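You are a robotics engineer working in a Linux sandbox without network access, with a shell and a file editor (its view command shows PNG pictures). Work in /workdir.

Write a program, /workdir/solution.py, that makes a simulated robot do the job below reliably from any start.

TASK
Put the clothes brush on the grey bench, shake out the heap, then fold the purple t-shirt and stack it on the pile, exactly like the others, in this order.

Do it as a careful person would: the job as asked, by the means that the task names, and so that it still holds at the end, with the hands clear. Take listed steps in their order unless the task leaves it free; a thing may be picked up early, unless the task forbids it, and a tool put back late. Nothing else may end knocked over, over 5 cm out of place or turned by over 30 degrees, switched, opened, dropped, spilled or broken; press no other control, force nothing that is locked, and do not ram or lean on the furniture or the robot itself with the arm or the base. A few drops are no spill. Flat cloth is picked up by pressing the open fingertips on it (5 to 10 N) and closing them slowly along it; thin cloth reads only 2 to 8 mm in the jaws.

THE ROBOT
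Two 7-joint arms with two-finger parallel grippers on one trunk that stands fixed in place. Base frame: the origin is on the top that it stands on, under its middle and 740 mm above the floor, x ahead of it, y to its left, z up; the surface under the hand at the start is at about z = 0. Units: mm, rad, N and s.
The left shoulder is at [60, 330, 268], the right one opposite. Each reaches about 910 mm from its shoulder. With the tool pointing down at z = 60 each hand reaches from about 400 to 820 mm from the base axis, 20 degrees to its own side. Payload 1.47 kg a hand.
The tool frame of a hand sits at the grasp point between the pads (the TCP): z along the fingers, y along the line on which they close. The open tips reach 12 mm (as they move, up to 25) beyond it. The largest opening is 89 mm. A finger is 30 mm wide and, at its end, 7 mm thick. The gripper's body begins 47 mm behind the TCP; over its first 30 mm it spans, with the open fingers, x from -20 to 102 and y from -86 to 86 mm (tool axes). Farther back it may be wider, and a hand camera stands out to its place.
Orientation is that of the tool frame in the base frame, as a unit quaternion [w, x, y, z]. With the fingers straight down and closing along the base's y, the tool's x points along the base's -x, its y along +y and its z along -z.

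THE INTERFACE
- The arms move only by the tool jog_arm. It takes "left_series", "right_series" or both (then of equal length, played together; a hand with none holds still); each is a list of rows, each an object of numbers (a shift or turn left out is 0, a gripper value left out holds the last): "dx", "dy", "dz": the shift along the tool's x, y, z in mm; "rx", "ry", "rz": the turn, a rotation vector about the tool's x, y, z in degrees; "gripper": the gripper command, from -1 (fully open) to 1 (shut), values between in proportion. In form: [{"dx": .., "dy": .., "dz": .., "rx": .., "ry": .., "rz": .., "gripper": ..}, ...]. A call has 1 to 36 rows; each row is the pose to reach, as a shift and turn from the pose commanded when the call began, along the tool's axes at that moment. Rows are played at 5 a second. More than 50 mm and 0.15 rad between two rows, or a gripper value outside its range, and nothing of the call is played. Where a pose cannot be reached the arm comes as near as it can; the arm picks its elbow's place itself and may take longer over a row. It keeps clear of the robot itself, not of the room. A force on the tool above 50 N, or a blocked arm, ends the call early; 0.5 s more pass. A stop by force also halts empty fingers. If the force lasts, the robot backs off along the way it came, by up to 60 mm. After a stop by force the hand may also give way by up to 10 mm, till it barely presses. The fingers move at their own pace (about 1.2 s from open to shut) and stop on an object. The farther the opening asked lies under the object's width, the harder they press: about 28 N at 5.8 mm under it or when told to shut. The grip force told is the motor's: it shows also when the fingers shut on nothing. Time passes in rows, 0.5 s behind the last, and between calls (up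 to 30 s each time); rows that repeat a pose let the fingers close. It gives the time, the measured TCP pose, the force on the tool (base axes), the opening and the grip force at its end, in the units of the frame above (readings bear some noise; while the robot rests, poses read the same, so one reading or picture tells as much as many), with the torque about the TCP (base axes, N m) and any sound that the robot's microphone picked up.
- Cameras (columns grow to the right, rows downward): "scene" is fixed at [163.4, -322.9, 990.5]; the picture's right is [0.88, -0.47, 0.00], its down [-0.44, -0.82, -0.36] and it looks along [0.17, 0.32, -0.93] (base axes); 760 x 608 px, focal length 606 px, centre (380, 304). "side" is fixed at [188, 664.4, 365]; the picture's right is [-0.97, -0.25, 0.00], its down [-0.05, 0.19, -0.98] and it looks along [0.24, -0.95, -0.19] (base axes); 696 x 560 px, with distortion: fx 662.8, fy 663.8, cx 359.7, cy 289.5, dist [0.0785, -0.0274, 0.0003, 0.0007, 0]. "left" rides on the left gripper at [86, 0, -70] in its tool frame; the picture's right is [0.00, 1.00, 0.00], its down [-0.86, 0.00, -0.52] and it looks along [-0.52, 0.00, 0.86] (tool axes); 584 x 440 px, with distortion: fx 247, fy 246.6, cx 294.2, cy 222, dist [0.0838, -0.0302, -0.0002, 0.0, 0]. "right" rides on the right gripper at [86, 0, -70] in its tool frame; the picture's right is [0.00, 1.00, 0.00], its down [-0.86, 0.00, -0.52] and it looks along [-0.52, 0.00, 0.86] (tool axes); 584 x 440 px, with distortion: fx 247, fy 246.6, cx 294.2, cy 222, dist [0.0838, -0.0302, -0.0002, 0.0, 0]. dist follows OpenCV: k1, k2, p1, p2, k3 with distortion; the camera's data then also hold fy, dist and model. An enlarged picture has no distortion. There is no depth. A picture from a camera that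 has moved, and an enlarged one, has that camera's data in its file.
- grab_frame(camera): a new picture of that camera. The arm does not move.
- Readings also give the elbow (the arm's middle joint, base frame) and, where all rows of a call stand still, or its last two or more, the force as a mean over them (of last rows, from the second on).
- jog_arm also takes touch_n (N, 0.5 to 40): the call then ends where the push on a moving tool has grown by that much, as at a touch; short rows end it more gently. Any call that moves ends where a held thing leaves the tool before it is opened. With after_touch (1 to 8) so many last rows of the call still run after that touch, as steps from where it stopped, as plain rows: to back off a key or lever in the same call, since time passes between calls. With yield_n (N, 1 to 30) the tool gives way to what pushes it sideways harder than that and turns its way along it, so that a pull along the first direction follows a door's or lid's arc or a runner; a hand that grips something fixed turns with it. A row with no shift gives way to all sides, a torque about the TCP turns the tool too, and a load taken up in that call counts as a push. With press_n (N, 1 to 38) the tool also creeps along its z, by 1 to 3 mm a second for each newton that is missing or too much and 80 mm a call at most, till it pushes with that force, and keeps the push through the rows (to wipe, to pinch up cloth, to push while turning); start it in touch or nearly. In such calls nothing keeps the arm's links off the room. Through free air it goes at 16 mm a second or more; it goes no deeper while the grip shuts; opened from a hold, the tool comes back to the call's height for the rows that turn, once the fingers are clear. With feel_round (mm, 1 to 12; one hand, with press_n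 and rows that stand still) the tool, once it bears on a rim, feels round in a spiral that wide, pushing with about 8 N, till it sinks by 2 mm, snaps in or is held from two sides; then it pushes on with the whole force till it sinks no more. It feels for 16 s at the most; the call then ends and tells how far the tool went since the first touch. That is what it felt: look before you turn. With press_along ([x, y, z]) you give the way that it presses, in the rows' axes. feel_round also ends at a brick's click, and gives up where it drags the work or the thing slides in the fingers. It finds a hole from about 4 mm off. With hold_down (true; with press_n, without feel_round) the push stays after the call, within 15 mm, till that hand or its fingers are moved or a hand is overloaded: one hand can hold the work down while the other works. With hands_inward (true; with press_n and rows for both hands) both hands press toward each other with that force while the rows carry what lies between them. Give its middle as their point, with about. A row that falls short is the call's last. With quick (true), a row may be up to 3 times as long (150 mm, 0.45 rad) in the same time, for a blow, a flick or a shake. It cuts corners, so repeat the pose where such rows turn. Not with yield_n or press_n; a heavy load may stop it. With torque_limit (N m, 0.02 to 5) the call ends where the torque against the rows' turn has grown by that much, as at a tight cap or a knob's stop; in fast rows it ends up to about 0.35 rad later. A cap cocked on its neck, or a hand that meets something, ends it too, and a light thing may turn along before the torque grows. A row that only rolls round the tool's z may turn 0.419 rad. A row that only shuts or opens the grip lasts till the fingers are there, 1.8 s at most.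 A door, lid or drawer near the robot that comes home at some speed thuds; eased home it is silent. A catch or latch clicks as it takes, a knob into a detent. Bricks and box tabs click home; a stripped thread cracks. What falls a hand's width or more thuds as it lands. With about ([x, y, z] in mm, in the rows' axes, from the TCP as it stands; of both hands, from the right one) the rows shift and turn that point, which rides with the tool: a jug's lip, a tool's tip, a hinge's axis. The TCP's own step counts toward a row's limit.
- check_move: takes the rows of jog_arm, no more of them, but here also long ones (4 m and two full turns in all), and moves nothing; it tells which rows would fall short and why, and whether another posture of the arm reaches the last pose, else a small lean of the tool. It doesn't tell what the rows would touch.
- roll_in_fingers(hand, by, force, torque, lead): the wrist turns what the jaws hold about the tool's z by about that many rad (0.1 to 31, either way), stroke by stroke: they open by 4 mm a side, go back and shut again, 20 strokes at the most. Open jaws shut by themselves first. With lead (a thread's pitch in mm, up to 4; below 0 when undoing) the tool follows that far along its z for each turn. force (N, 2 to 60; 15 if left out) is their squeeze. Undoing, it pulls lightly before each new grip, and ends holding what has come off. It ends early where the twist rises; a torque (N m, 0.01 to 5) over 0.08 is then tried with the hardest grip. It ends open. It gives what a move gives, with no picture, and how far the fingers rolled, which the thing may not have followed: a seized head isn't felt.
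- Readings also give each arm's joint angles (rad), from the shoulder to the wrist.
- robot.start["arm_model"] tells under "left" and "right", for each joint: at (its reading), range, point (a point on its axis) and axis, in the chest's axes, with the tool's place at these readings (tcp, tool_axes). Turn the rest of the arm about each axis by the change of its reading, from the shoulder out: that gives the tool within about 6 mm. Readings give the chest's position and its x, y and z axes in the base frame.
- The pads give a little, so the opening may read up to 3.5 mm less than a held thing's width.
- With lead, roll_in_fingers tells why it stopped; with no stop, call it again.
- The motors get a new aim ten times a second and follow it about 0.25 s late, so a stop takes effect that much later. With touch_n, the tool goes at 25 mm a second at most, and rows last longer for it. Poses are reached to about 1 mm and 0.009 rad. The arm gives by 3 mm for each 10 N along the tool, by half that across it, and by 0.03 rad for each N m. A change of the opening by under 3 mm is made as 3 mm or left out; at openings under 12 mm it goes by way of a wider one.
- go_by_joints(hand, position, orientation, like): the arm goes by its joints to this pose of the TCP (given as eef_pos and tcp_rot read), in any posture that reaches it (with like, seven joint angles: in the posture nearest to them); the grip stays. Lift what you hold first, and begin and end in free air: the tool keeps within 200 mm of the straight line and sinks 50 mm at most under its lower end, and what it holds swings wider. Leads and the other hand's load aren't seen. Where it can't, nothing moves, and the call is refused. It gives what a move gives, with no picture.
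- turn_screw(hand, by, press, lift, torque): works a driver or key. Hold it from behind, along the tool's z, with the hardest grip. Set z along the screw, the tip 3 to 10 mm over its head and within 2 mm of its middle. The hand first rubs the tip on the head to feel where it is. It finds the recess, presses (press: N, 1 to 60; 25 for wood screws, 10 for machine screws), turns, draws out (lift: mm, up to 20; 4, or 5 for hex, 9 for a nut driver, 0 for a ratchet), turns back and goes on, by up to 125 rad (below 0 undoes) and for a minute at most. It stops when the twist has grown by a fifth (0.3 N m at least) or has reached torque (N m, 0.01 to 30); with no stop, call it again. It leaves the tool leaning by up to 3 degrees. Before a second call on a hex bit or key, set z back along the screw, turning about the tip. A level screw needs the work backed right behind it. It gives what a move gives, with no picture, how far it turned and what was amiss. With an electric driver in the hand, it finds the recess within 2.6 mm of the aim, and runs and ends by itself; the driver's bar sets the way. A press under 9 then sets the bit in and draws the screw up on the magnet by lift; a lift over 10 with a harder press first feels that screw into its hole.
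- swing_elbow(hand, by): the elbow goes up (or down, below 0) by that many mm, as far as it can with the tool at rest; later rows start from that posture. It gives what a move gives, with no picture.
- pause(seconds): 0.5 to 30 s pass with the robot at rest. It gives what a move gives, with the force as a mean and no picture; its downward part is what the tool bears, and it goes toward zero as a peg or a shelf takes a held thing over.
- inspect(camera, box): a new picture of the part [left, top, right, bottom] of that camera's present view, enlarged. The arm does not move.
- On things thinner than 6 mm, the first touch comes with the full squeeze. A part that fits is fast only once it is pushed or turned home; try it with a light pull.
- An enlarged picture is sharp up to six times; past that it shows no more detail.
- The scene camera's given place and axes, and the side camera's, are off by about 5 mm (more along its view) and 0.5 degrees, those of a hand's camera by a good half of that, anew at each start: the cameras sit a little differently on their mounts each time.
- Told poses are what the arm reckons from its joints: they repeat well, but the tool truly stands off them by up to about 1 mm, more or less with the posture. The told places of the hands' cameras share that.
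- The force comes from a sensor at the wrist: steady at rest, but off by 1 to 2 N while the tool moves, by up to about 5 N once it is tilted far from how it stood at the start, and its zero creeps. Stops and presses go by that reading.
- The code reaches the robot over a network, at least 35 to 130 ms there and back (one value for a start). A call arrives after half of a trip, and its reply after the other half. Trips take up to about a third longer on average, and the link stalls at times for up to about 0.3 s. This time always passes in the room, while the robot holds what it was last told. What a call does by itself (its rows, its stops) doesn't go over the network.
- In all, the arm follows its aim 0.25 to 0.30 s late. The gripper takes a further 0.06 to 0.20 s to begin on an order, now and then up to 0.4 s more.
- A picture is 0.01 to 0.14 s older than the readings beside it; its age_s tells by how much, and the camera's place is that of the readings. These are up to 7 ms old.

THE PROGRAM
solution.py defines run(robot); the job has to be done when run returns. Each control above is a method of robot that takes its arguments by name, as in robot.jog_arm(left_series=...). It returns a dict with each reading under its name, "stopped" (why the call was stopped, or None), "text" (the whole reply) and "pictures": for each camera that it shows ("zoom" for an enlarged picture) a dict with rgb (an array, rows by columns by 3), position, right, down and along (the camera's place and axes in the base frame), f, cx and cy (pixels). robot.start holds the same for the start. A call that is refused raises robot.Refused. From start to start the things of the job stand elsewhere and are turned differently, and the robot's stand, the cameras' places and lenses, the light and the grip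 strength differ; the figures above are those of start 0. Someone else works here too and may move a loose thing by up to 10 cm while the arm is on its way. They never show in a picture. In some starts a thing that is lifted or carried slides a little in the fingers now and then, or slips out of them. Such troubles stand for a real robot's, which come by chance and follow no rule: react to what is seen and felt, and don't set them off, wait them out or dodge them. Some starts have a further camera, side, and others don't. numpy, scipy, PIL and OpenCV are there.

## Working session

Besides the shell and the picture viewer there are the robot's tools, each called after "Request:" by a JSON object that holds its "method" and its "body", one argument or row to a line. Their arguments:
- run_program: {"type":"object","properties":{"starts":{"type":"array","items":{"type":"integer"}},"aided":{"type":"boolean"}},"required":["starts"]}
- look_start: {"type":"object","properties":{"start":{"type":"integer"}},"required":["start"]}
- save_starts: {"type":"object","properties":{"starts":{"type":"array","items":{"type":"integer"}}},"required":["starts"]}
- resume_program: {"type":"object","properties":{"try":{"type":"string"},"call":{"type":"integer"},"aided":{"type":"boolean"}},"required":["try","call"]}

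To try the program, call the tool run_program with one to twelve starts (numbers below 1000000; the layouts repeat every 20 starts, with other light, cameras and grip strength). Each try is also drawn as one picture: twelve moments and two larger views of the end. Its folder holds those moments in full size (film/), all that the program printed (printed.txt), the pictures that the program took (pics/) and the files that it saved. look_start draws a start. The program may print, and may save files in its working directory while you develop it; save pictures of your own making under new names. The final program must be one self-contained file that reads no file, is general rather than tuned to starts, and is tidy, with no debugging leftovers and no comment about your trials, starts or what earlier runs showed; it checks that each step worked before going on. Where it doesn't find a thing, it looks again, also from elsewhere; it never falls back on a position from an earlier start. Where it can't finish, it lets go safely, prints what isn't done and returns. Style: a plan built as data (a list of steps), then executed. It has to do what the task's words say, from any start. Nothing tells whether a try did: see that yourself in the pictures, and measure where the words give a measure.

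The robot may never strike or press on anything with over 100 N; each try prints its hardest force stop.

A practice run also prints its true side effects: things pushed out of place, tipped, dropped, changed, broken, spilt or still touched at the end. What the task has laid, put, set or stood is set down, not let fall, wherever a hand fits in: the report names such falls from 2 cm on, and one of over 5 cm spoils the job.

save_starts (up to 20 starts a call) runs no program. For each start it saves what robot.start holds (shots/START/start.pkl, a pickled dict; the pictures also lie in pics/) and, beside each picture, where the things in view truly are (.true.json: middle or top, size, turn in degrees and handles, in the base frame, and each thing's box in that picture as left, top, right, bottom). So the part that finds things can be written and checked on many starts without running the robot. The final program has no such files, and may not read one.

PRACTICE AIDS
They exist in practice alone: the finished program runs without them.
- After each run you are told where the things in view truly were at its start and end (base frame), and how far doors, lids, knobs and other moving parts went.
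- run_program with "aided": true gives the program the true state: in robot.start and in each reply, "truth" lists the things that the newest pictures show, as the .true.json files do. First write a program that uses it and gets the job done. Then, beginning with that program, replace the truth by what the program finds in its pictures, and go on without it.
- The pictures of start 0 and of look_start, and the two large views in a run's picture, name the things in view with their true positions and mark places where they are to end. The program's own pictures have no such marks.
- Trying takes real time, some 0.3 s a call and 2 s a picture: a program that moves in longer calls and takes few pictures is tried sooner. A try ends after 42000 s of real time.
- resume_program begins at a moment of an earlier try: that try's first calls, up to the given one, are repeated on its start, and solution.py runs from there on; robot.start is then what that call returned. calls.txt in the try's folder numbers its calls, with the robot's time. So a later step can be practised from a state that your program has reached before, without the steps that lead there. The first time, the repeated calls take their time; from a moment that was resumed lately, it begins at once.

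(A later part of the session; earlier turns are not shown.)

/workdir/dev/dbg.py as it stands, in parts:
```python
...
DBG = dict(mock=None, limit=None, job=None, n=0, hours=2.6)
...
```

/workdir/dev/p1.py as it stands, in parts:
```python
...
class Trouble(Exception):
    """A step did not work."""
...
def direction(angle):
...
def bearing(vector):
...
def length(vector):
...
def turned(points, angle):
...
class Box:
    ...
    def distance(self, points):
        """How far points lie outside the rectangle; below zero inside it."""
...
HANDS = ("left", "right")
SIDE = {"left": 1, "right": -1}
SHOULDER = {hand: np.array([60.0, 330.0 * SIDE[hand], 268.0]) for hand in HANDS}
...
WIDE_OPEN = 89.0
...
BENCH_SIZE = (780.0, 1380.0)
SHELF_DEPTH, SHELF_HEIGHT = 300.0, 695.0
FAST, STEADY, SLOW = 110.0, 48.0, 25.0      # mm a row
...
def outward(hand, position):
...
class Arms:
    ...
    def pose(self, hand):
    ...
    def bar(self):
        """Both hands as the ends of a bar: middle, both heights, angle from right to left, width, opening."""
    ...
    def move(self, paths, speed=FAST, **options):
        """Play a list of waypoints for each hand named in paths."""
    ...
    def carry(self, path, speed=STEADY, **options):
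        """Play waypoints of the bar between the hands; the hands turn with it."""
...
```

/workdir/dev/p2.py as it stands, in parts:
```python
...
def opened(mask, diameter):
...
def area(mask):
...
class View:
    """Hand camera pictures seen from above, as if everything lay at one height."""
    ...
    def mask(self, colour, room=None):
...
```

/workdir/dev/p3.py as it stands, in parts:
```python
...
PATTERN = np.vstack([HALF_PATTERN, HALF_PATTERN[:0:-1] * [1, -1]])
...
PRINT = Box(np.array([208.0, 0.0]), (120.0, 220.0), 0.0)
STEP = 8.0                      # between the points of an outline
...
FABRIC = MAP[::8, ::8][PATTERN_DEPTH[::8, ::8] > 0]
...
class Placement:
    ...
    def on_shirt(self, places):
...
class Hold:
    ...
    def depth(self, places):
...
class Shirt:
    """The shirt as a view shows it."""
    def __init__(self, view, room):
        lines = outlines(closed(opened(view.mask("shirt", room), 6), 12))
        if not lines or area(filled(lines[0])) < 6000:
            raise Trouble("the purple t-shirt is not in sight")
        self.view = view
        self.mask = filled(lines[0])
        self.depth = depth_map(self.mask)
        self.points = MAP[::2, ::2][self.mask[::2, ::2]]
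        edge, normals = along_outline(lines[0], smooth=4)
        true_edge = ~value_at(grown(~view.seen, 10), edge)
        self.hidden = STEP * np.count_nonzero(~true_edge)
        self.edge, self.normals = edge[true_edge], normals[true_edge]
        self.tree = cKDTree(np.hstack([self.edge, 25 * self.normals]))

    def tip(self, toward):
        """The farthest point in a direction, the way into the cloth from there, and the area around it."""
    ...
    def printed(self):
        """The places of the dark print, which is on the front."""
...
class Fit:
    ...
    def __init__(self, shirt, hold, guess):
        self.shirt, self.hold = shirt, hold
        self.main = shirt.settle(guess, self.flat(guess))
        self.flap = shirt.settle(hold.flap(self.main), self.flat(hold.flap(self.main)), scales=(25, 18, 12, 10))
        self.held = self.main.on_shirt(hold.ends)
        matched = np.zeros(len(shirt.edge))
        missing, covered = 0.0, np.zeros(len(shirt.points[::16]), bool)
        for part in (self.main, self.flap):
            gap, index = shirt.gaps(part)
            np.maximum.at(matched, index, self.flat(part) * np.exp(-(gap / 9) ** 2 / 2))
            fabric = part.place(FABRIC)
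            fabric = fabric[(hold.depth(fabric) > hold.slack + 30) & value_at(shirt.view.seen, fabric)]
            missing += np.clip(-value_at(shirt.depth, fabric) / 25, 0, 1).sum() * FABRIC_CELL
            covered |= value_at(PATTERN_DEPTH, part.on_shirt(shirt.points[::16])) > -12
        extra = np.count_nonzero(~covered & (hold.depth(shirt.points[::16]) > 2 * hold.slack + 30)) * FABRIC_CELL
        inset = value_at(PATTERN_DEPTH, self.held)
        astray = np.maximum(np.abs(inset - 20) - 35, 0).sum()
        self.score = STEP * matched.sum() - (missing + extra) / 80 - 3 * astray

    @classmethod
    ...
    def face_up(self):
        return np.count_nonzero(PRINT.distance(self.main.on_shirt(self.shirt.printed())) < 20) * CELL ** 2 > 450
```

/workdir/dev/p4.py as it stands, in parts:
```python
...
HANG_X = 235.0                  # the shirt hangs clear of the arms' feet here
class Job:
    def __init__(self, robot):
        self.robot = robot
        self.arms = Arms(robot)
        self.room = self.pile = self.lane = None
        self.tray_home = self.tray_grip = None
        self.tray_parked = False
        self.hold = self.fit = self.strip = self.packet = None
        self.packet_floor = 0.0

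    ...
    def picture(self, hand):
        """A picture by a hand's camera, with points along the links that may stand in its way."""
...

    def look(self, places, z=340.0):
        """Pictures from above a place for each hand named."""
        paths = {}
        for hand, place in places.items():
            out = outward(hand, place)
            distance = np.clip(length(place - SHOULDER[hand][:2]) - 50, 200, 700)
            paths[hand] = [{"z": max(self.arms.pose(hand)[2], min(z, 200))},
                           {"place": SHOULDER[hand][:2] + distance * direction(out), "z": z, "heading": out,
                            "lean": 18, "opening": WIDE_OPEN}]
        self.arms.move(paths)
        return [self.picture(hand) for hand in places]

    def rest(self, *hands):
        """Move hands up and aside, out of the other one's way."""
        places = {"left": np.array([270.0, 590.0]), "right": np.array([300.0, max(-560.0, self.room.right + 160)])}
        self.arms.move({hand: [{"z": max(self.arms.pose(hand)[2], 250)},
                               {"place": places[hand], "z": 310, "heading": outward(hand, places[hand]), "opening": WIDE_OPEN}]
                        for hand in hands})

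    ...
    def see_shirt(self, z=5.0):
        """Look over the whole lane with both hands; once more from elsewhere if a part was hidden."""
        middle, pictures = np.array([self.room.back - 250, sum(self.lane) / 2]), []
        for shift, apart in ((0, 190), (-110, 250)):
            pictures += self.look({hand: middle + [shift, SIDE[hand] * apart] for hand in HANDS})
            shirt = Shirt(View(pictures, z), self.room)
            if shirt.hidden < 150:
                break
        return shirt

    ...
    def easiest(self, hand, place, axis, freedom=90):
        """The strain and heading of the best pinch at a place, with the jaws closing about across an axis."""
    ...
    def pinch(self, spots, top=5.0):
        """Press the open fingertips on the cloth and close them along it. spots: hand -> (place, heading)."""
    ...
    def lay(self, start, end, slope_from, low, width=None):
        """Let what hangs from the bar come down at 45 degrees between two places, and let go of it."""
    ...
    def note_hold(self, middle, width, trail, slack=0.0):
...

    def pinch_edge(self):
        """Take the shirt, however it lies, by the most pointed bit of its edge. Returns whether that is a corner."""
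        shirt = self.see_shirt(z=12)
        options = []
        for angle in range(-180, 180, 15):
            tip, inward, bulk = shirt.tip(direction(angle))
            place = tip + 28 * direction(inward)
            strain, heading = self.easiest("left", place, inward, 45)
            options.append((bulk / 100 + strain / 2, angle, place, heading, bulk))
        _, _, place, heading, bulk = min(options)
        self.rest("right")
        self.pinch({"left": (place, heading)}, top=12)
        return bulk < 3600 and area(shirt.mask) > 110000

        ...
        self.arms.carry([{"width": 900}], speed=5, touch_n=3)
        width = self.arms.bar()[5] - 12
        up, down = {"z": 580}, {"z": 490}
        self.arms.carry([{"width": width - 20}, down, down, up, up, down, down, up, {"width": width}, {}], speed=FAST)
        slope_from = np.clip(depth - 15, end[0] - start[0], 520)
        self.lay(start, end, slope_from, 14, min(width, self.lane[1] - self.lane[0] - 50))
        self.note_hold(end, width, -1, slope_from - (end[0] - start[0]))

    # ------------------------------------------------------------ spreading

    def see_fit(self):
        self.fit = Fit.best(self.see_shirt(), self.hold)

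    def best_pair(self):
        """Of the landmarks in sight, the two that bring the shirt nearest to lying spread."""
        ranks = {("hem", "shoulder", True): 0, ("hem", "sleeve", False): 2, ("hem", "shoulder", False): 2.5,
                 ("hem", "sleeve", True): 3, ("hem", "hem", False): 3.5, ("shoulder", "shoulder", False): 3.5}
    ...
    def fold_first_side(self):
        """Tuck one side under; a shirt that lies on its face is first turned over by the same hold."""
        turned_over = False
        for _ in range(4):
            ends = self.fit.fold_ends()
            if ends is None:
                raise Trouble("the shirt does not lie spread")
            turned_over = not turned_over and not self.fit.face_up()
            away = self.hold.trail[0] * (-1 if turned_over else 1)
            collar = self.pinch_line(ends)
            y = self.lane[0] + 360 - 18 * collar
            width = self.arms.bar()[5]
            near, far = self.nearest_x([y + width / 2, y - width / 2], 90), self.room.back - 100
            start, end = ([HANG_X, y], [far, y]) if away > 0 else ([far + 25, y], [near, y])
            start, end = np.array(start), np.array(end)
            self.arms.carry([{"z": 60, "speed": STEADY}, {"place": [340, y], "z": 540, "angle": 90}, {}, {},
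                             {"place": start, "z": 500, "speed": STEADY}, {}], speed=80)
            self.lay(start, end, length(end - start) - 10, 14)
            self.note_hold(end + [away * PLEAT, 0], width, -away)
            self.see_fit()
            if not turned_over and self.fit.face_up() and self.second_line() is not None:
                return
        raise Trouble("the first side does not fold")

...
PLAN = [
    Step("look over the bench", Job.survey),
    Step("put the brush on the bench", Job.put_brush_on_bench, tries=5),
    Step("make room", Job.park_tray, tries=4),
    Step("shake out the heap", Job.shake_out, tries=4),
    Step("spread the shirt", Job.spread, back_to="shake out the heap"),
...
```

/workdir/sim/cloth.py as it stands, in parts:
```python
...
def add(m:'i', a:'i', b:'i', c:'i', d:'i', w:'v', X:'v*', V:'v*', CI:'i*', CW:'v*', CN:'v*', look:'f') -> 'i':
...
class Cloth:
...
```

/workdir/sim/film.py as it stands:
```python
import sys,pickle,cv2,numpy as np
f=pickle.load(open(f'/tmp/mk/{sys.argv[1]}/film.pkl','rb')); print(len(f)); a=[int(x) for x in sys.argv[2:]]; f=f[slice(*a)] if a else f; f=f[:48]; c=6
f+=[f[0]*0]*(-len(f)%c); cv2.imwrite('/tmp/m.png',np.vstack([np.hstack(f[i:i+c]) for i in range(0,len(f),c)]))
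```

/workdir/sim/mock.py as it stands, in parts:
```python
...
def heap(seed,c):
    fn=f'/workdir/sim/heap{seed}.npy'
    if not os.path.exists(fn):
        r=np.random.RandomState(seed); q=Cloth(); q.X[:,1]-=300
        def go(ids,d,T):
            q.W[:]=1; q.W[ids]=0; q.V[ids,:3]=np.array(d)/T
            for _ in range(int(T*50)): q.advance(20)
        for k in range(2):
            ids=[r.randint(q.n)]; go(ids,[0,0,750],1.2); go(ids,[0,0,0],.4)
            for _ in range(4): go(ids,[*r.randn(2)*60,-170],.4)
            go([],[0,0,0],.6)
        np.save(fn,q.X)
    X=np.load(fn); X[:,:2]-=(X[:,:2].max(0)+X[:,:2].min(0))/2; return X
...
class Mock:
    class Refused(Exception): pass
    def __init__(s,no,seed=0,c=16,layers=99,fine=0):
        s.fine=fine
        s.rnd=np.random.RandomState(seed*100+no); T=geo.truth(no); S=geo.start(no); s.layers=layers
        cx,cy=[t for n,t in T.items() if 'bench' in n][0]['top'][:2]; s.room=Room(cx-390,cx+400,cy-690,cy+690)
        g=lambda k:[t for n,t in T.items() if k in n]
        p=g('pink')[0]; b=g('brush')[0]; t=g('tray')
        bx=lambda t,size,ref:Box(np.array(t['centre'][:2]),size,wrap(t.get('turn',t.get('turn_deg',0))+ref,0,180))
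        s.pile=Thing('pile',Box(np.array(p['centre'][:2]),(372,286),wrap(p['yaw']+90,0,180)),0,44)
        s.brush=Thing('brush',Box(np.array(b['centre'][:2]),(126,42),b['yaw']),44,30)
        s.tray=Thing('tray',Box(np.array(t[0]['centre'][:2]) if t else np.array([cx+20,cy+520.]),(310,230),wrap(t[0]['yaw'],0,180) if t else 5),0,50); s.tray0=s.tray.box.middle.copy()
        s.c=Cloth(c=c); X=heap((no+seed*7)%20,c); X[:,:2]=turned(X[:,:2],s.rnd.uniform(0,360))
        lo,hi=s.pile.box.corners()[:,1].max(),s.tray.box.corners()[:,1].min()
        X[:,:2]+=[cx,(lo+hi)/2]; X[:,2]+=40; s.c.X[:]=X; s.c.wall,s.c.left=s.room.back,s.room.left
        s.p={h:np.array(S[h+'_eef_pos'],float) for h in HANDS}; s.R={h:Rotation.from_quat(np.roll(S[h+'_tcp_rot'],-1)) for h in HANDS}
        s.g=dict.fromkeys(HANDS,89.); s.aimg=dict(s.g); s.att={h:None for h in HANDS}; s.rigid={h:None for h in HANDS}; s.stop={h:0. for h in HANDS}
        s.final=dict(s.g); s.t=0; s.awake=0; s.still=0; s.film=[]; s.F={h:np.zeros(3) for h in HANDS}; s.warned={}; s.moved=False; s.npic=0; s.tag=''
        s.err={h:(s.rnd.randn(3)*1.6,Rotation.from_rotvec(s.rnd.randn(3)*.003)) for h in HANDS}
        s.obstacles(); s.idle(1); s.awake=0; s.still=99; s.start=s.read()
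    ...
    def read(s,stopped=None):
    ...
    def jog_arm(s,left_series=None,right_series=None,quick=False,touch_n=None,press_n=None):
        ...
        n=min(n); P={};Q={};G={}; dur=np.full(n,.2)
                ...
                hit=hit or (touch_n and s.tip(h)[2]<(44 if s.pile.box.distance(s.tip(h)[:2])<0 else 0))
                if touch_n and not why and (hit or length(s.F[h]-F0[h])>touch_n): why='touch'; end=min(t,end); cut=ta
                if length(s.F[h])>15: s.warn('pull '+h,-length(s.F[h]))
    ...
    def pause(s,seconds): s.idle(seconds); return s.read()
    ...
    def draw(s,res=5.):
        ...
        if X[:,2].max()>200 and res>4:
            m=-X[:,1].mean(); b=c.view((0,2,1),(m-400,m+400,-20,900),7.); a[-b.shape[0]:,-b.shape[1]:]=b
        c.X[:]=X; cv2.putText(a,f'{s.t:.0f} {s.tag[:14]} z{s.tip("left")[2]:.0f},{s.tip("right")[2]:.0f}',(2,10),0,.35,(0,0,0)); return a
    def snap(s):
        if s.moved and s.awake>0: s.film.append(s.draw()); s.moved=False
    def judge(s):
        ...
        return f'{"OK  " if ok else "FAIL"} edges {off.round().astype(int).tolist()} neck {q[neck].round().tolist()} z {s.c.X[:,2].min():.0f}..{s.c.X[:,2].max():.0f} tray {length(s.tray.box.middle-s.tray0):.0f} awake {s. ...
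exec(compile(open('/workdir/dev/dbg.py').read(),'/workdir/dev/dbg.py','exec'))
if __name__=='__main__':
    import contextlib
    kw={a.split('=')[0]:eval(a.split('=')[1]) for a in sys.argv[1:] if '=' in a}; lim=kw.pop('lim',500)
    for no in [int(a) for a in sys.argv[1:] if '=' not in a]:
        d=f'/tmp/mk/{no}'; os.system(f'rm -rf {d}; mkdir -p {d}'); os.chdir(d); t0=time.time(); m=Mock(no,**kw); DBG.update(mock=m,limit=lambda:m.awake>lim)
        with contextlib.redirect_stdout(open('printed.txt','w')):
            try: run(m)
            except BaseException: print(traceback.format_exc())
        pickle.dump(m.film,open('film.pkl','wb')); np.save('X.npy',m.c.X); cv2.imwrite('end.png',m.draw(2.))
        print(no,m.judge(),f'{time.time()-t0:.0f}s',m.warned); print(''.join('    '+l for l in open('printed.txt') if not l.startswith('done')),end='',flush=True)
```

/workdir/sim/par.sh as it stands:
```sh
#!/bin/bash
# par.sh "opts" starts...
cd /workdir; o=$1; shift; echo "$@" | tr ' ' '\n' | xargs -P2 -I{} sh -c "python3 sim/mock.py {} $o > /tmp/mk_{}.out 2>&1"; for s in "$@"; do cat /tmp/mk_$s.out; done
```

View /tmp/m.png

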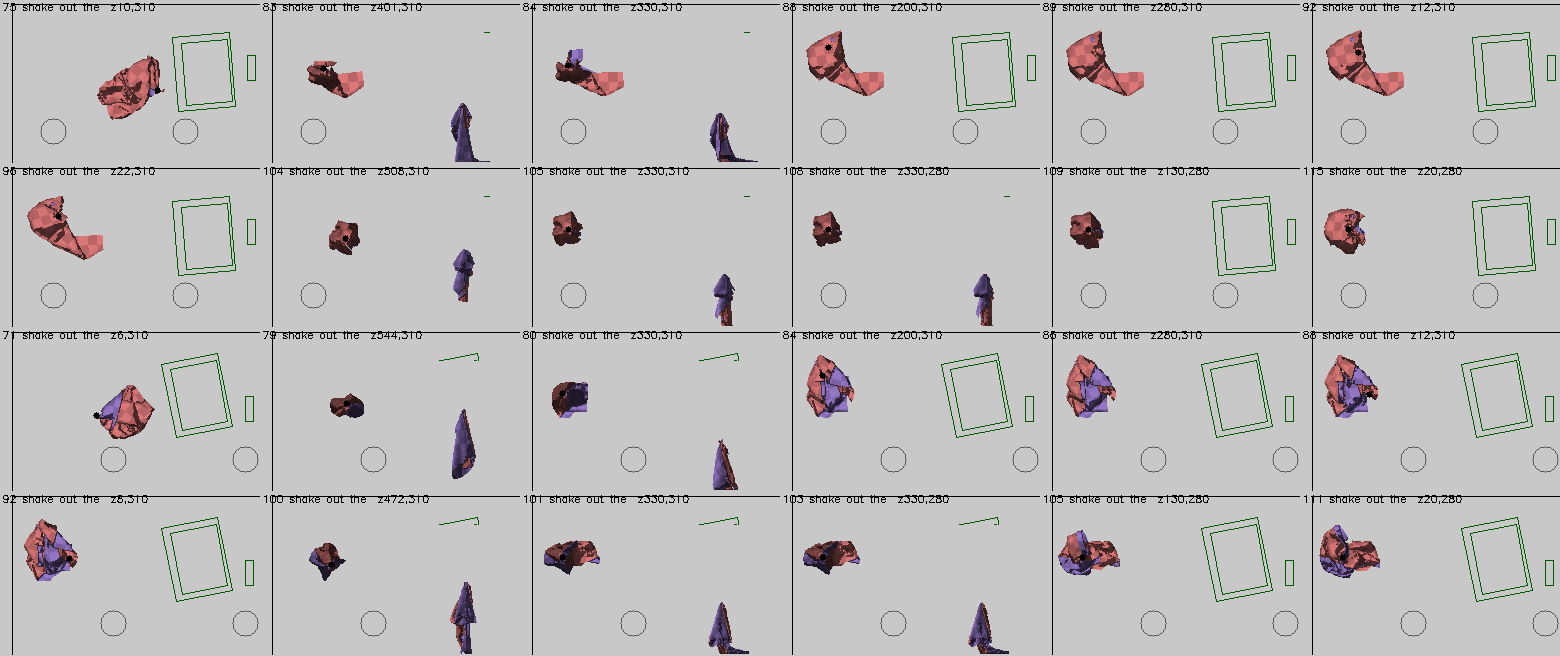

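```bash
cd /workdir; python3 - <<'EOF'
s=open('dev/p4.py').read()
a=s.index("    def look(self, places"); b=s.index("    def rest(self")
s=s[:a]+'''    def look(self, places, z=340.0):
        """Pictures from above a place for each hand named."""
        paths = {}
        for hand, place in places.items():
            offset = place - [84, 0] - SHOULDER[hand][:2]
            place = SHOULDER[hand][:2] + np.clip(length(offset) + 34, 200, 700) * direction(bearing(offset))
            paths[hand] = [{"z": max(self.arms.pose(hand)[2], min(z, 200))},
                           {"place": place, "z": z, "heading": 0, "lean": 22, "opening": WIDE_OPEN}]
        self.arms.move(paths)
        return [self.picture(hand) for hand in places]

'''+s[b:]
s=s.replace("np.array([self.room.back - 250, sum(self.lane) / 2]), []","np.array([self.room.back - 220, sum(self.lane) / 2]), []").replace("((0, 190), (-110, 250))","((0, 190), (-130, 260))")
a=s.index("    def pinch_edge(self):"); b=s.index("    # ------------------------------------------------------------ spreading")
s=s[:a]+'''    def pinch_edge(self, angles):
        """Take the shirt by the most pointed bit of its edge, in one of some directions. Returns whether it is a corner."""
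        shirt = self.see_shirt(z=10)
        options = []
        for angle in angles:
            tip, inward, bulk = shirt.tip(direction(angle))
            place = tip + 28 * direction(inward)
            strain, heading = self.easiest("left", place, inward)
            options.append((bulk / 100 + strain / 2, angle, place, heading, bulk))
        _, _, place, heading, bulk = min(options)
        self.rest("right")
        self.pinch({"left": (place, heading)}, top=10)
        return bulk < 3600 and area(shirt.mask) > 110000

    def shake_and_trail(self, high, low):
        """Shake the shirt in the left hand, and lower it along the bench, so that its lowest end lies apart."""
        start = np.array([min(270.0, self.room.back - 410), max(self.lane[0] + 110, -150.0)])
        end = np.array([370.0, min(start[1] + high - low, self.room.left - 150)])
        half_way = np.array([start[0], (start[1] + end[1]) / 2])
        up, down = {"z": high}, {"z": high - 110}
        self.arms.move({"left": [{"place": start + [20, 60], "z": 500, "heading": outward("left", start)}, {"place": start, **up},
                                 down, down, up, up, down, down, up, up, up, {"z": high - 40, "speed": 55},
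                                 {"place": half_way, "z": (high + low) / 2 - 30, "speed": 55},
                                 {"place": end, "z": low, "heading": outward("left", end), "speed": 55}]})
        return start, end

    def pinch_tail(self, start, end):
        """Take the end of the trailed shirt with the right hand, if it hung at full length."""
        view = View(self.look({"right": start + 0.3 * (end - start)}, z=280), 6.0)
        if area(opened(view.mask("shirt", self.room), 20)) < 15000:
            return False
        tip, inward, _ = Shirt(view, self.room).tip(direction(bearing(start - end)))
        place = tip + 26 * direction(inward)
        strain, heading = self.easiest("right", place, inward)
        if length(place - end) < 0.6 * length(start - end) or strain == math.inf:
            return False
        self.pinch({"right": (place, heading)}, top=8)
        return True

    def shake_out(self):
        """The lowest point of a hanging shirt is a corner, so end with a corner in each hand."""
        by_corner = self.pinch_edge(range(-180, 180, 15))
        for _ in range(4):
            start, end = self.shake_and_trail(*((840, 300) if by_corner else (740, 160)))
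            if by_corner and self.pinch_tail(start, end):
                return self.stretch_and_lay(540, 470)
            self.arms.move({"left": [{"place": end + [110, 20], "z": 40}, {"opening": 60}, {}, {"z": 200}]}, speed=70)
            self.pinch_edge(bearing(start - end) + np.array([-15, 0, 15]))
            by_corner = True
        raise Trouble("the shirt does not hang loose")

    def pull_taut(self):
        """Draw the hands apart till the cloth between them pulls. Returns their distance."""
        if not self.arms.carry([{"width": 820}], speed=5, touch_n=3):
            raise Trouble("the shirt does not come taut")
        return self.arms.bar()[5]

    def stretch_and_lay(self, width, depth):
        """Pull the shirt taut between the hands, shake it, and lay it down away from the robot."""
        y = sum(self.lane) / 2
        start, end = np.array([HANG_X, y]), np.array([self.room.back - 68, y])
        self.arms.carry([{"z": 150}, {"place": start + [30, 0], "z": 580, "angle": 90, "width": width}, {}, {}], speed=80)
        width = self.pull_taut() - 6
        up, down = {"z": 580}, {"z": 490}
        self.arms.carry([{"width": width - 10}, down, down, up, up, down, down, up, {"width": width}, {}], speed=FAST)
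        slope_from = np.clip(depth - 15, end[0] - start[0], 520)
        self.lay(start, end, slope_from, 14, min(width, self.lane[1] - self.lane[0] - 50))
        self.note_hold(end, width, -1, slope_from - (end[0] - start[0]))

'''+s[b:]
s=s.replace('''            self.arms.carry([{"z": 60, "speed": STEADY}, {"place": [340, y], "z": 540, "angle": 90}, {}, {},
                             {"place": start, "z": 500, "speed": STEADY}, {}], speed=80)
''','''            self.arms.carry([{"z": 60, "speed": STEADY}, {"place": [300, y], "z": 540, "angle": 90}], speed=80)
            width = self.pull_taut() - 6
            self.arms.carry([{"width": width}, {"place": start, "z": 500}, {}])
''')
s=s.replace("self.hold = self.fit = self.strip = self.packet = None","self.hold = self.fit = self.seen = self.strip = self.packet = None")
open('dev/p4.py','w').write(s)

s=open('dev/p1.py').read()
s=s.replace("SHELF_DEPTH, SHELF_HEIGHT = 300.0, 695.0","SHELF_DEPTH, SHELF_HEIGHT = 315.0, 690.0")
open('dev/p1.py','w').write(s)

s=open('dev/p3.py').read()
s=s.replace('''        self.held = self.main.on_shirt(hold.ends)
''','''        self.main, self.flap = sorted((self.main, self.flap), key=lambda part: -np.sum(hold.depth(part.place(FABRIC)) > 0))
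        self.held = self.main.on_shirt(hold.ends)
''')
s=s.replace('''        self.score = STEP * matched.sum() - (missing + extra) / 80 - 3 * astray
''','''        misprinted = np.all([PRINT.distance(part.on_shirt(shirt.print)) > 25 for part in (self.main, self.flap)], axis=0)
        misprinted &= hold.depth(shirt.print) > 2 * hold.slack + 30
        self.score = STEP * matched.sum() - (missing / 2 + extra) / 80 - 3 * astray - area(misprinted) / 10
''')
s=s.replace("        self.tree = cKDTree(np.hstack([self.edge, 25 * self.normals]))\n","        self.tree = cKDTree(np.hstack([self.edge, 25 * self.normals]))\n        self.print = self.printed()\n")
s=s.replace("np.count_nonzero(PRINT.distance(self.main.on_shirt(self.shirt.printed())) < 20) * CELL ** 2 > 450","area(PRINT.distance(self.main.on_shirt(self.shirt.print)) < 20) > 450")
open('dev/p3.py','w').write(s)

s=open('sim/mock.py').read()
s=s.replace("fn=f'/workdir/sim/heap{seed}.npy'","fn=f'/workdir/sim/heap{seed}_{c}.npy'").replace("q=Cloth(); ","q=Cloth(c=c); ").replace("c=16,layers","c=23,layers")
s=s.replace("exec(compile(open('/workdir/dev/dbg.py')",'''def cheat(job,m,pair):
    r=m.rnd; side=r.choice([1,-1]); P={'side':[(623,211*side),(66,190*side)],'diag':[(623,211*side),(170,-332*side)],'sleeves':[(170,332),(170,-332)]}[pair]
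    P=(np.array(P,float)+r.randn(2,2)*6)[::r.choice([1,-1])]; w=length(P[0]-P[1]); y=sum(job.lane)/2
    job.arms.move({h:[dict(place=[265,y+SIDE[h]*(w/2-8)],z=600,heading=r.choice([0,45*SIDE[h]]),opening=0)] for h in HANDS})
    c=m.c; U=c.U[:,::-1]; e=(P[0]-P[1])/w; a=(U-P.mean(0))@e; b=(U-P.mean(0))@turned(e,90); f=r.choice([1,-1])
    c.X[:,0]=265+f*12*np.tanh(b/12); c.X[:,1]=y+a*(w-16)/w; c.X[:,2]=600-np.maximum(np.abs(b)-6,0); c.V[:]=0
    for h,p in zip(HANDS,P):
        ids=np.nonzero(length(U-p)<20)[0]; m.att[h]=(ids,m.R[h].inv().apply(c.X[ids,:3]-m.tip(h))*[1,0,1],np.sign(r.randn(len(ids)))*0,60); m.g[h]=m.stop[h]=4; job.arms.holding.add(h)
    m.still=0; job.arms.now=m.pause(.5); job.stretch_and_lay(w-60,np.abs((PATTERN-P[0])@turned(e,90)).max())
exec(compile(open('/workdir/dev/dbg.py')''')
s=s.replace("lim=kw.pop('lim',500)","lim=kw.pop('lim',500); pair=kw.pop('pair',0); DBG['until']={0:None,1:'fold the first side',2:'fold the second side'}[kw.pop('until',0)]")
s=s.replace("        with contextlib.redirect","""        if pair:
            def once(job):
                DBG['job']=job; m.tag='cheat'; PLAN[3].action=real; cheat(job,m,['','side','diag','sleeves'][pair])
            real=PLAN[3].action; PLAN[3].action=once
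        with contextlib.redirect""")
open('sim/mock.py','w').write(s)
EOF
rm sim/heap*.npy; timeout 570 sim/par.sh "lim=130 pair=1" 0 3 4 12; for s in 0 3 4 12; do grep -E "FIT|true|====|!!!|check_sh" /tmp/mk/$s/log.txt | tail -n +4| cut -c1-200; done;  python3 sim/film.py 3
```

```text
0 FAIL edges [32, 297, -273, 798] neck [-130.0, 423.0] z 232..587 tray 829 awake 134s t 253 pics 23 85s {}
    could not fold the hem under: the folded shirt measures 444 by 397 mm
    limit
3 FAIL edges [130, 318, -141, 769] neck [-42.0, 241.0] z 130..557 tray 770 awake 132s t 255 pics 23 84s {}
    could not fold the hem under: the folded shirt measures 366 by 388 mm
    limit
4 FAIL edges [46, 396, -64, 405] neck [2.0, 387.0] z 1..52 tray 0 awake 0s t 67 pics 22 16s {}
    could not make room: the tray is not in sight
    could not make room: the tray is not in sight
    could not make room: the tray is not in sight
    could not make room: the tray is not in sight
    not done: make room, shake out the heap, spread the shirt, fold the first side, fold the second side, fold the hem under, put the tray back, stack the shirt on the pile, clear the hands
12 FAIL edges [141, 304, 230, 669] neck [311.0, 211.0] z 1..39 tray 809 awake 131s t 267 pics 25 77s {}
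    could not fold the hem under: the folded shirt measures 380 by 416 mm
    limit
  83.4 ===== spread the shirt real 0 min
  85.3 FIT 1 671.1 held [[668.7, -191.3], [17.7, -221.0]] up True ends None ((hem, 1), (hem, -1), (shoulder, 1), (shoulder, -1))
  85.3    true held [[617.0, -204.2], [74.0, -194.8]]
 109.5 FIT 2 740.4 held [[659.9, -160.3], [23.7, -171.8]] up False ends [[445.1, -256.6], [465.7, 302.6]] ((hem, -1), (shoulder, 1), (shoulder, -1), (sleeve, 1))
 109.5    true held [[614.9, 207.3], [58.0, 187.6]]
 109.5 ===== fold the first side real 0 min
 131.0 FIT 3 806.6 held [[662.6, -86.8], [-14.7, -103.7]] up True ends [[413.9, -259.7], [432.0, 295.8]] ((hem, 1), (shoulder, 1), (shoulder, -1), (sleeve, 1))
 131.0    true held [[628.2, -158.1], [46.1, -149.5]]
 155.7 FIT 4 730.7 held [[656.4, 99.5], [-24.0, 92.5]] up True ends [[450.0, -257.0], [440.6, 295.7]] ((shoulder, 1), (shoulder, -1), (sleeve, -1))
 155.7    true held [[618.7, 129.2], [46.1, 149.5]]
 155.7 ===== fold the second side real 1 min
 170.1 > check_shape (Shirt, Box([325.1, 2.1], (629.9, 284.2), -88.0), (660, 284.0), (45, 22), 18) 
 170.1 ===== fold the hem under real 1 min
 192.2 > check_shape (Shirt, Box([374.9, -110.5], (444.3, 396.8), -22.5), (366.0, 284.0), (24, 22), 15) 
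 192.2 !!!!! fold the hem under Trouble('the folded shirt measures 444 by 397 mm')
 192.2 ===== shake out the heap real 1 min
  82.0 ===== spread the shirt real 0 min
  83.9 FIT 1 476.2 held [[7.6, 197.1], [670.0, 172.1]] up False ends None ((hem, 1), (hem, -1), (shoulder, 1), (shoulder, -1))
  83.9    true held [[65.8, -180.5], [619.8, -199.5]]
 108.1 FIT 2 747.4 held [[19.3, 175.1], [654.5, 187.6]] up True ends [[436.2, 436.4], [424.1, -110.5]] ((hem, 1), (hem, -1), (shoulder, 1), (shoulder, -1), (sleeve, -1))
 108.1    true held [[74.0, 191.6], [611.9, 218.2]]
 108.1 ===== fold the first side real 0 min
 132.5 FIT 3 568.5 held [[-8.2, -73.4], [666.9, -108.0]] up True ends [[435.3, 371.3], [455.6, -187.1]] ((shoulder, 1), (shoulder, -1), (sleeve, 1))
 132.5    true held [[48.9, -122.6], [615.4, -146.3]]
 132.5 ===== fold the second side real 0 min
 146.9 > check_shape (Shirt, Box([336.2, 107.6], (639.5, 282.6), 91.5), (660, 284.0), (45, 22), 18) 
 146.9 ===== fold the hem under real 1 min
 169.9 > check_shape (Shirt, Box([453.7, -26.1], (366.0, 387.7), 16.5), (366.0, 284.0), (24, 22), 15) 
 169.9 !!!!! fold the hem under Trouble('the folded shirt measures 366 by 388 mm')
 169.9 ===== shake out the heap real 1 min
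 214.1 ===== spread the shirt real 1 min
 216.6 FIT 8 320.1 held [[431.5, -208.8], [146.4, 389.7]] up False ends None ((hem, 1), (hem, -1), (shoulder, 1), (shoulder, -1), (sleeve, 1))
 216.6    true held [[395.2, 213.6], [171.7, -333.4]]
 242.3 FIT 9 424.3 held [[689.3, -137.9], [51.4, -150.0]] up True ends [[477.6, -165.2], [466.1, 378.8]] ((shoulder, 1), (shoulder, -1), (sleeve, 1))
 242.3    true held [[621.2, -218.5], [63.7, -180.7]]
 242.3 ===== fold the first side real 1 min
  42.5 !!!!! make room Trouble('the tray is not in sight')
  42.5 ===== make room real 0 min
  50.7 !!!!! make room Trouble('the tray is not in sight')
  50.7 ===== make room real 0 min
  58.9 !!!!! make room Trouble('the tray is not in sight')
  58.9 ===== make room real 0 min
  67.1 !!!!! make room Trouble('the tray is not in sight')
  86.4 ===== spread the shirt real 0 min
  88.3 FIT 1 487.0 held [[26.4, 203.2], [670.8, 159.4]] up False ends None ((hem, 1), (hem, -1), (shoulder, 1), (shoulder, -1), (sleeve, -1))
  88.3    true held [[65.8, -180.5], [617.0, -213.8]]
 112.8 FIT 2 809.8 held [[22.7, 161.0], [659.3, 192.8]] up True ends [[450.4, 296.8], [427.5, -261.8]] ((hem, 1), (hem, -1), (shoulder, 1), (shoulder, -1), (sleeve, -1))
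 112.8    true held [[70.5, 184.6], [615.8, 220.1]]
 112.8 ===== fold the first side real 0 min
 137.0 FIT 3 899.4 held [[-6.9, -91.9], [669.3, -98.6]] up True ends [[449.4, 220.4], [451.5, -341.2]] ((hem, 1), (shoulder, 1), (shoulder, -1), (sleeve, 1))
 137.0    true held [[51.3, -134.9], [614.3, -142.5]]
 137.0 ===== fold the second side real 0 min
 151.4 > check_shape (Shirt, Box([322.2, -44.9], (640.9, 282.8), 87.0), (660, 284.0), (45, 22), 18) 
 151.4 ===== fold the hem under real 0 min
 174.3 > check_shape (Shirt, Box([384.9, -145.6], (379.8, 416.0), -4.0), (366.0, 284.0), (24, 22), 15) 
 174.3 !!!!! fold the hem under Trouble('the folded shirt measures 380 by 416 mm')
 174.3 ===== shake out the heap real 1 min
 241.6 ===== spread the shirt real 1 min
 243.9 FIT 9 878.3 held [[631.9, 141.8], [13.6, -155.5]] up False ends None ((hem, 1), (hem, -1), (shoulder, 1), (shoulder, -1), (sleeve, 1))
 243.9    true held [[629.2, 149.8], [55.9, -150.9]]
40
```

View /tmp/m.png

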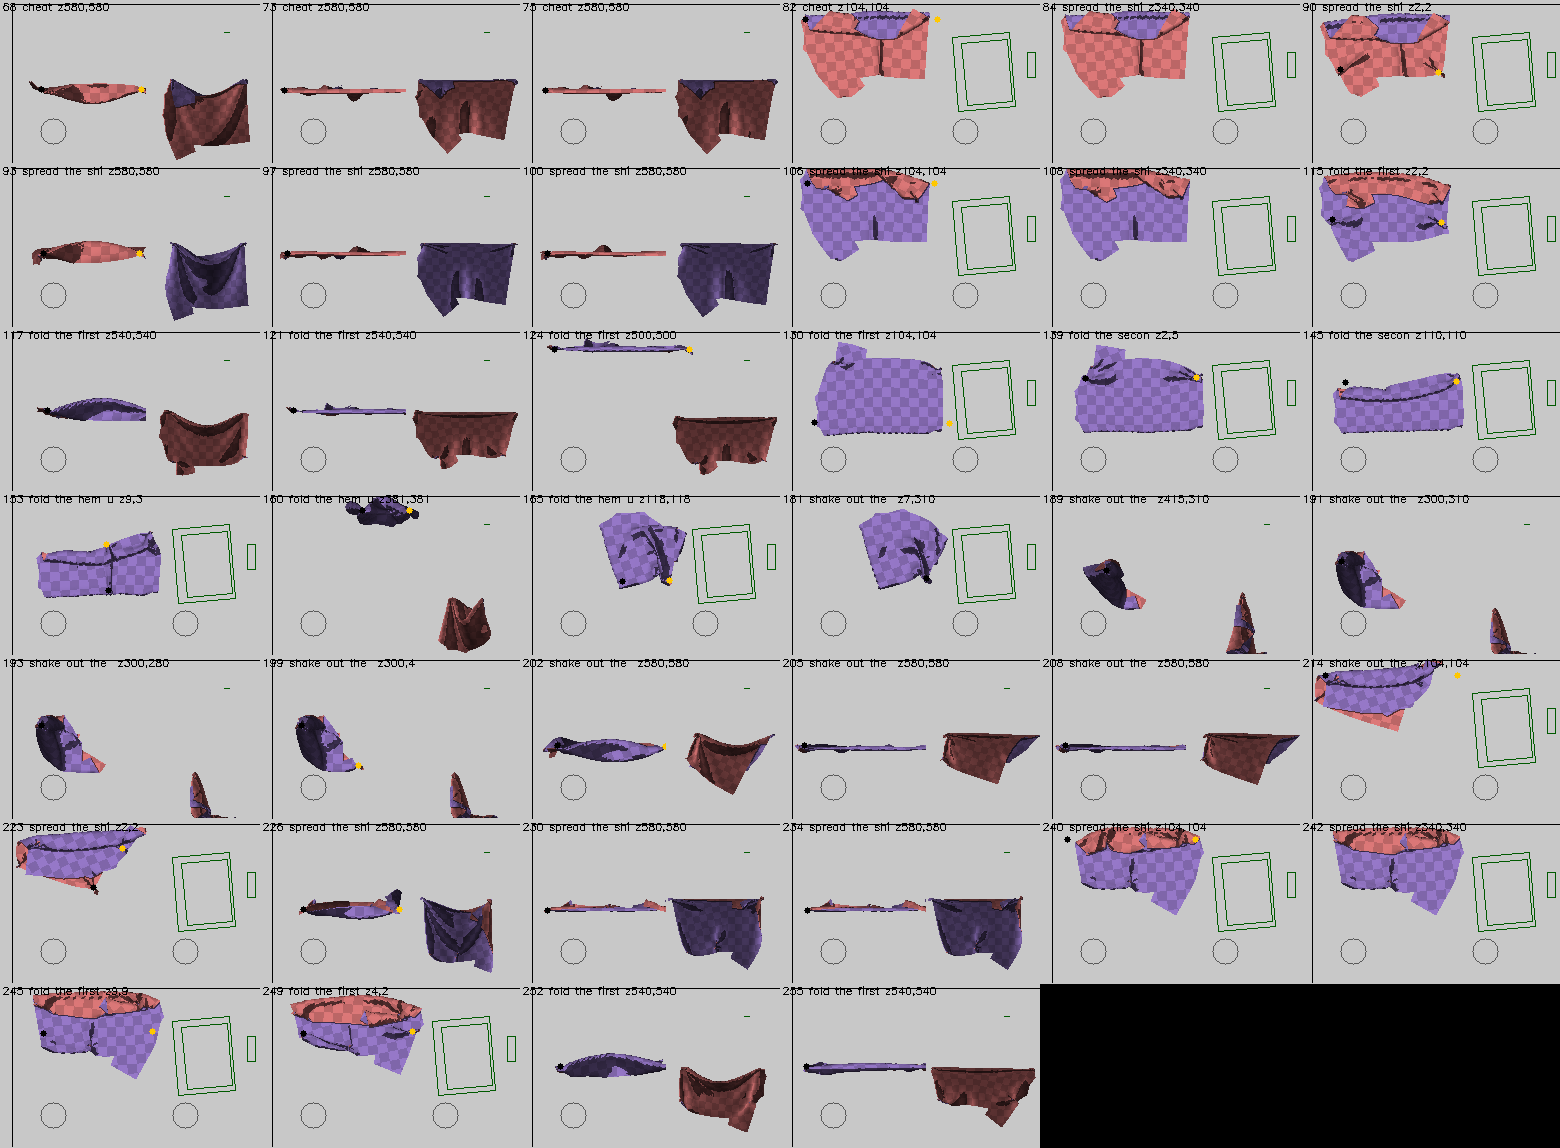

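```bash
cd /workdir; python3 - <<'EOF'
s=open('sim/mock.py').read()
s=s.replace("                if touch_n and not why and (hit","""                if touch_n and all(s.att.values()):
                    a,b=(s.att[k][0] for k in HANDS); hit=hit or (length(s.c.X[a,None,:3]-s.c.X[None,b,:3])-length(s.c.U[a,None]-s.c.U[None,b])).max()>4
                if touch_n and not why and (hit""")
s=s.replace("""            m=-X[:,1].mean(); b=c.view((0,2,1),(m-400,m+400,-20,900),7.); a[-b.shape[0]:,-b.shape[1]:]=b
""","""            m=-X[:,1].mean(); b=c.view((0,2,1),(m-400,m+400,-20,900),7.); a[-b.shape[0]:,-b.shape[1]:]=b
""")
s=s.replace("    def snap(s):\n","""    def draw3(s):
        c=s.c; X=c.X.copy(); m=(X.max(0)+X.min(0))/2; c.X[:,0],c.X[:,1]=m[1]-X[:,1],X[:,0]-m[0]
        a=np.hstack([c.view((0,1,2),(-360,360,-270,270),3.),c.view((0,2,1),(-360,360,-10,530),3.),c.view((1,2,0),(-270,270,-10,530),3.)]); c.X[:]=X
        cv2.putText(a,f'{s.t:.1f} {s.tag[:14]} z{s.tip("left")[2]:.0f},{s.tip("right")[2]:.0f}',(2,10),0,.35,(0,0,0)); return a
    def snap(s):
        if s.moved and s.awake>0 and s.fine: s.film3.append(s.draw3())
""")
s=s.replace("s.film=[];","s.film=[]; s.film3=[];").replace("np.save('X.npy',m.c.X);","pickle.dump(m.film3,open('film3.pkl','wb')); np.save('X.npy',m.c.X);")
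open('sim/mock.py','w').write(s)
open('sim/film3.py','w').write('''import sys,pickle,cv2,numpy as np
f=pickle.load(open(f'/tmp/mk/{sys.argv[1]}/film3.pkl','rb')); print(len(f)); a=[int(x) for x in sys.argv[2:]]; f=f[slice(*a)] if a else f; f=f[:24]; c=3
f+=[f[0]*0]*(-len(f)%c); cv2.imwrite('/tmp/m.png',np.vstack([np.hstack(f[i:i+c]) for i in range(0,len(f),c)]))
''')
EOF
sed -n 8,22p /tmp/mk/4/log.txt | cut -c1-200;  timeout 570 sim/par.sh "lim=75 pair=1 fine=30" 0 3; for s in 0 3; do grep -E "FIT|true|====|!!!|check_sh" /tmp/mk/$s/log.txt | tail -n +4| cut -c1-200; done;  python3 sim/film.py 3 0 1
```

```text
  12.6   jog 5 {quick: True}  | r [405, -317, 340, 0, 22] gap 89.0 g0.0 F[0.0, 0.0, 0.0]
  12.6 < free_place ([310.0, -350.0], 0.0)
  12.6 > find (brush, right, [362.5, -19.7], (122.0, 42.0), ((74.0, method), (30.0, function))) {tolerance: 22}
  14.8   jog 6 {quick: True}  | r [298, 8, 340, 0, 22] gap 89.0 g0.0 F[0.0, 0.0, 0.0]
  14.8 < find (Box([336.3, 5.8], (122.4, 41.1), 4.0), 74.0)
  14.8 > grasp (right, [336.3, 5.8], 4.0, 50.0, 80, (26, 50)) 
  16.9   jog 6 {}  | r [336, 6, 95, 4, 0] gap 80.0 g0.0 F[0.0, 0.0, 0.0]
  19.5   jog 10 {touch_n: 6}  | r [336, 6, 50, 4, 0] gap 80.0 g0.0 F[0.0, 0.0, 0.0]
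  22.2   jog 9 {}  | r [336, 6, 50, 4, 0] gap 39 g28.0 F[0.0, 0.0, 0.0]
  26.0   jog 16 {}  | r [310, -350, 68, 0, 0] gap 39 g28.0 F[0.0, 0.0, 0.0]
  27.0   jog 2 {}  | r [310, -350, 24, 0, 0] gap 39 g28.0 F[0.0, 0.0, 0.0]
  29.3   jog 8 {touch_n: 2} touch | r [310, -350, 3, 0, 0] gap 39 g28.0 F[0.0, 0.0, 0.0]
  32.7   jog 13 {}  | r [310, -350, 116, 0, 0] gap 66.0 g0.0 F[0.0, 0.0, 0.0]
  32.7 > find (brush, right, [310.0, -350.0], (122.0, 42.0), ((74.0, method), (30.0, function))) {tolerance: 22}
  33.9   jog 3 {quick: True}  | r [260, -354, 340, 0, 22] gap 89.0 g0.0 F[0.0, 0.0, 0.0]
0 FAIL edges [79, 393, 115, 729] neck [157.0, 794.0] z 1..38 tray 829 awake 76s t 193 pics 19 50s {}
    could not fold the hem under: the folded shirt measures 389 by 386 mm
    limit
3 FAIL edges [51, 344, 60, 719] neck [79.0, 826.0] z 1..40 tray 770 awake 79s t 177 pics 17 48s {}
    limit
  81.1 ===== spread the shirt real 0 min
  83.0 FIT 1 892.2 held [[622.4, -261.1], [84.9, -262.9]] up True ends [[354.4, -269.9], [358.1, 301.1]] ((hem, 1), (hem, -1), (shoulder, 1), (shoulder, -1), (sleeve, -1))
  83.0    true held [[617.0, -204.2], [74.0, -194.8]]
  83.0 ===== fold the first side real 0 min
 105.4 FIT 2 981.9 held [[622.2, 126.3], [41.7, 127.5]] up True ends [[486.6, -271.2], [482.1, 303.0]] ((hem, 1), (hem, -1), (shoulder, 1), (shoulder, -1))
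 105.4    true held [[618.7, 129.2], [48.9, 144.4]]
 105.4 ===== fold the second side real 0 min
 119.8 > check_shape (Shirt, Box([375.6, -1.8], (640.1, 293.9), -92.0), (660, 284.0), (45, 22), 18) 
 119.8 ===== fold the hem under real 0 min
 142.1 > check_shape (Shirt, Box([390.5, -134.1], (389.4, 385.9), 7.5), (366.0, 284.0), (24, 22), 15) 
 142.1 !!!!! fold the hem under Trouble('the folded shirt measures 389 by 386 mm')
 142.1 ===== shake out the heap real 0 min
 184.3 ===== spread the shirt real 1 min
 186.7 FIT 7 618.9 held [[86.9, -152.7], [540.0, 210.7]] up True ends None ((hem, 1), (hem, -1), (shoulder, 1), (shoulder, -1))
 186.7    true held [[64.4, -174.0], [573.2, 222.7]]
  79.7 ===== spread the shirt real 0 min
  81.6 FIT 1 869.8 held [[64.7, 239.7], [615.7, 258.4]] up False ends [[376.1, 443.0], [359.1, -129.7]] ((hem, 1), (hem, -1), (shoulder, 1), (shoulder, -1))
  81.6    true held [[65.8, -180.5], [619.8, -199.5]]
  81.6 ===== fold the first side real 0 min
 100.5 FIT 2 833.5 held [[45.9, 132.7], [628.1, 128.6]] up True ends [[334.1, 373.0], [338.8, -199.9]] ((hem, 1), (hem, -1), (shoulder, 1), (shoulder, -1))
 100.5    true held [[48.9, 138.4], [614.3, 142.5]]
 122.7 FIT 3 589.2 held [[48.6, -124.1], [630.8, -119.3]] up True ends [[484.1, 372.6], [466.5, -192.4]] ((hem, 1), (shoulder, 1), (shoulder, -1))
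 122.7    true held [[48.9, -144.4], [615.4, -146.3]]
 142.0 FIT 4 665.2 held [[40.8, 125.4], [627.2, 95.3]] up True ends [[340.9, 357.5], [370.5, -203.1]] ((hem, -1), (shoulder, 1), (shoulder, -1))
 142.0    true held [[51.3, 132.2], [631.2, 139.4]]
 164.3 FIT 5 746.5 held [[53.7, -127.4], [634.2, -109.8]] up True ends [[485.2, 374.3], [463.7, -194.7]] ((hem, 1), (shoulder, 1), (shoulder, -1))
 164.3    true held [[47.8, -148.0], [625.7, -164.7]]
 164.3 ===== fold the second side real 1 min
141
```

```bash
cd /workdir; python3 - <<'EOF'
import pickle,cv2,numpy as np
f=pickle.load(open('/tmp/mk/0/film3.pkl','rb')); print(len(f))
EOF
python3 sim/film3.py 0 56 104 2
```

```text
137
137
```

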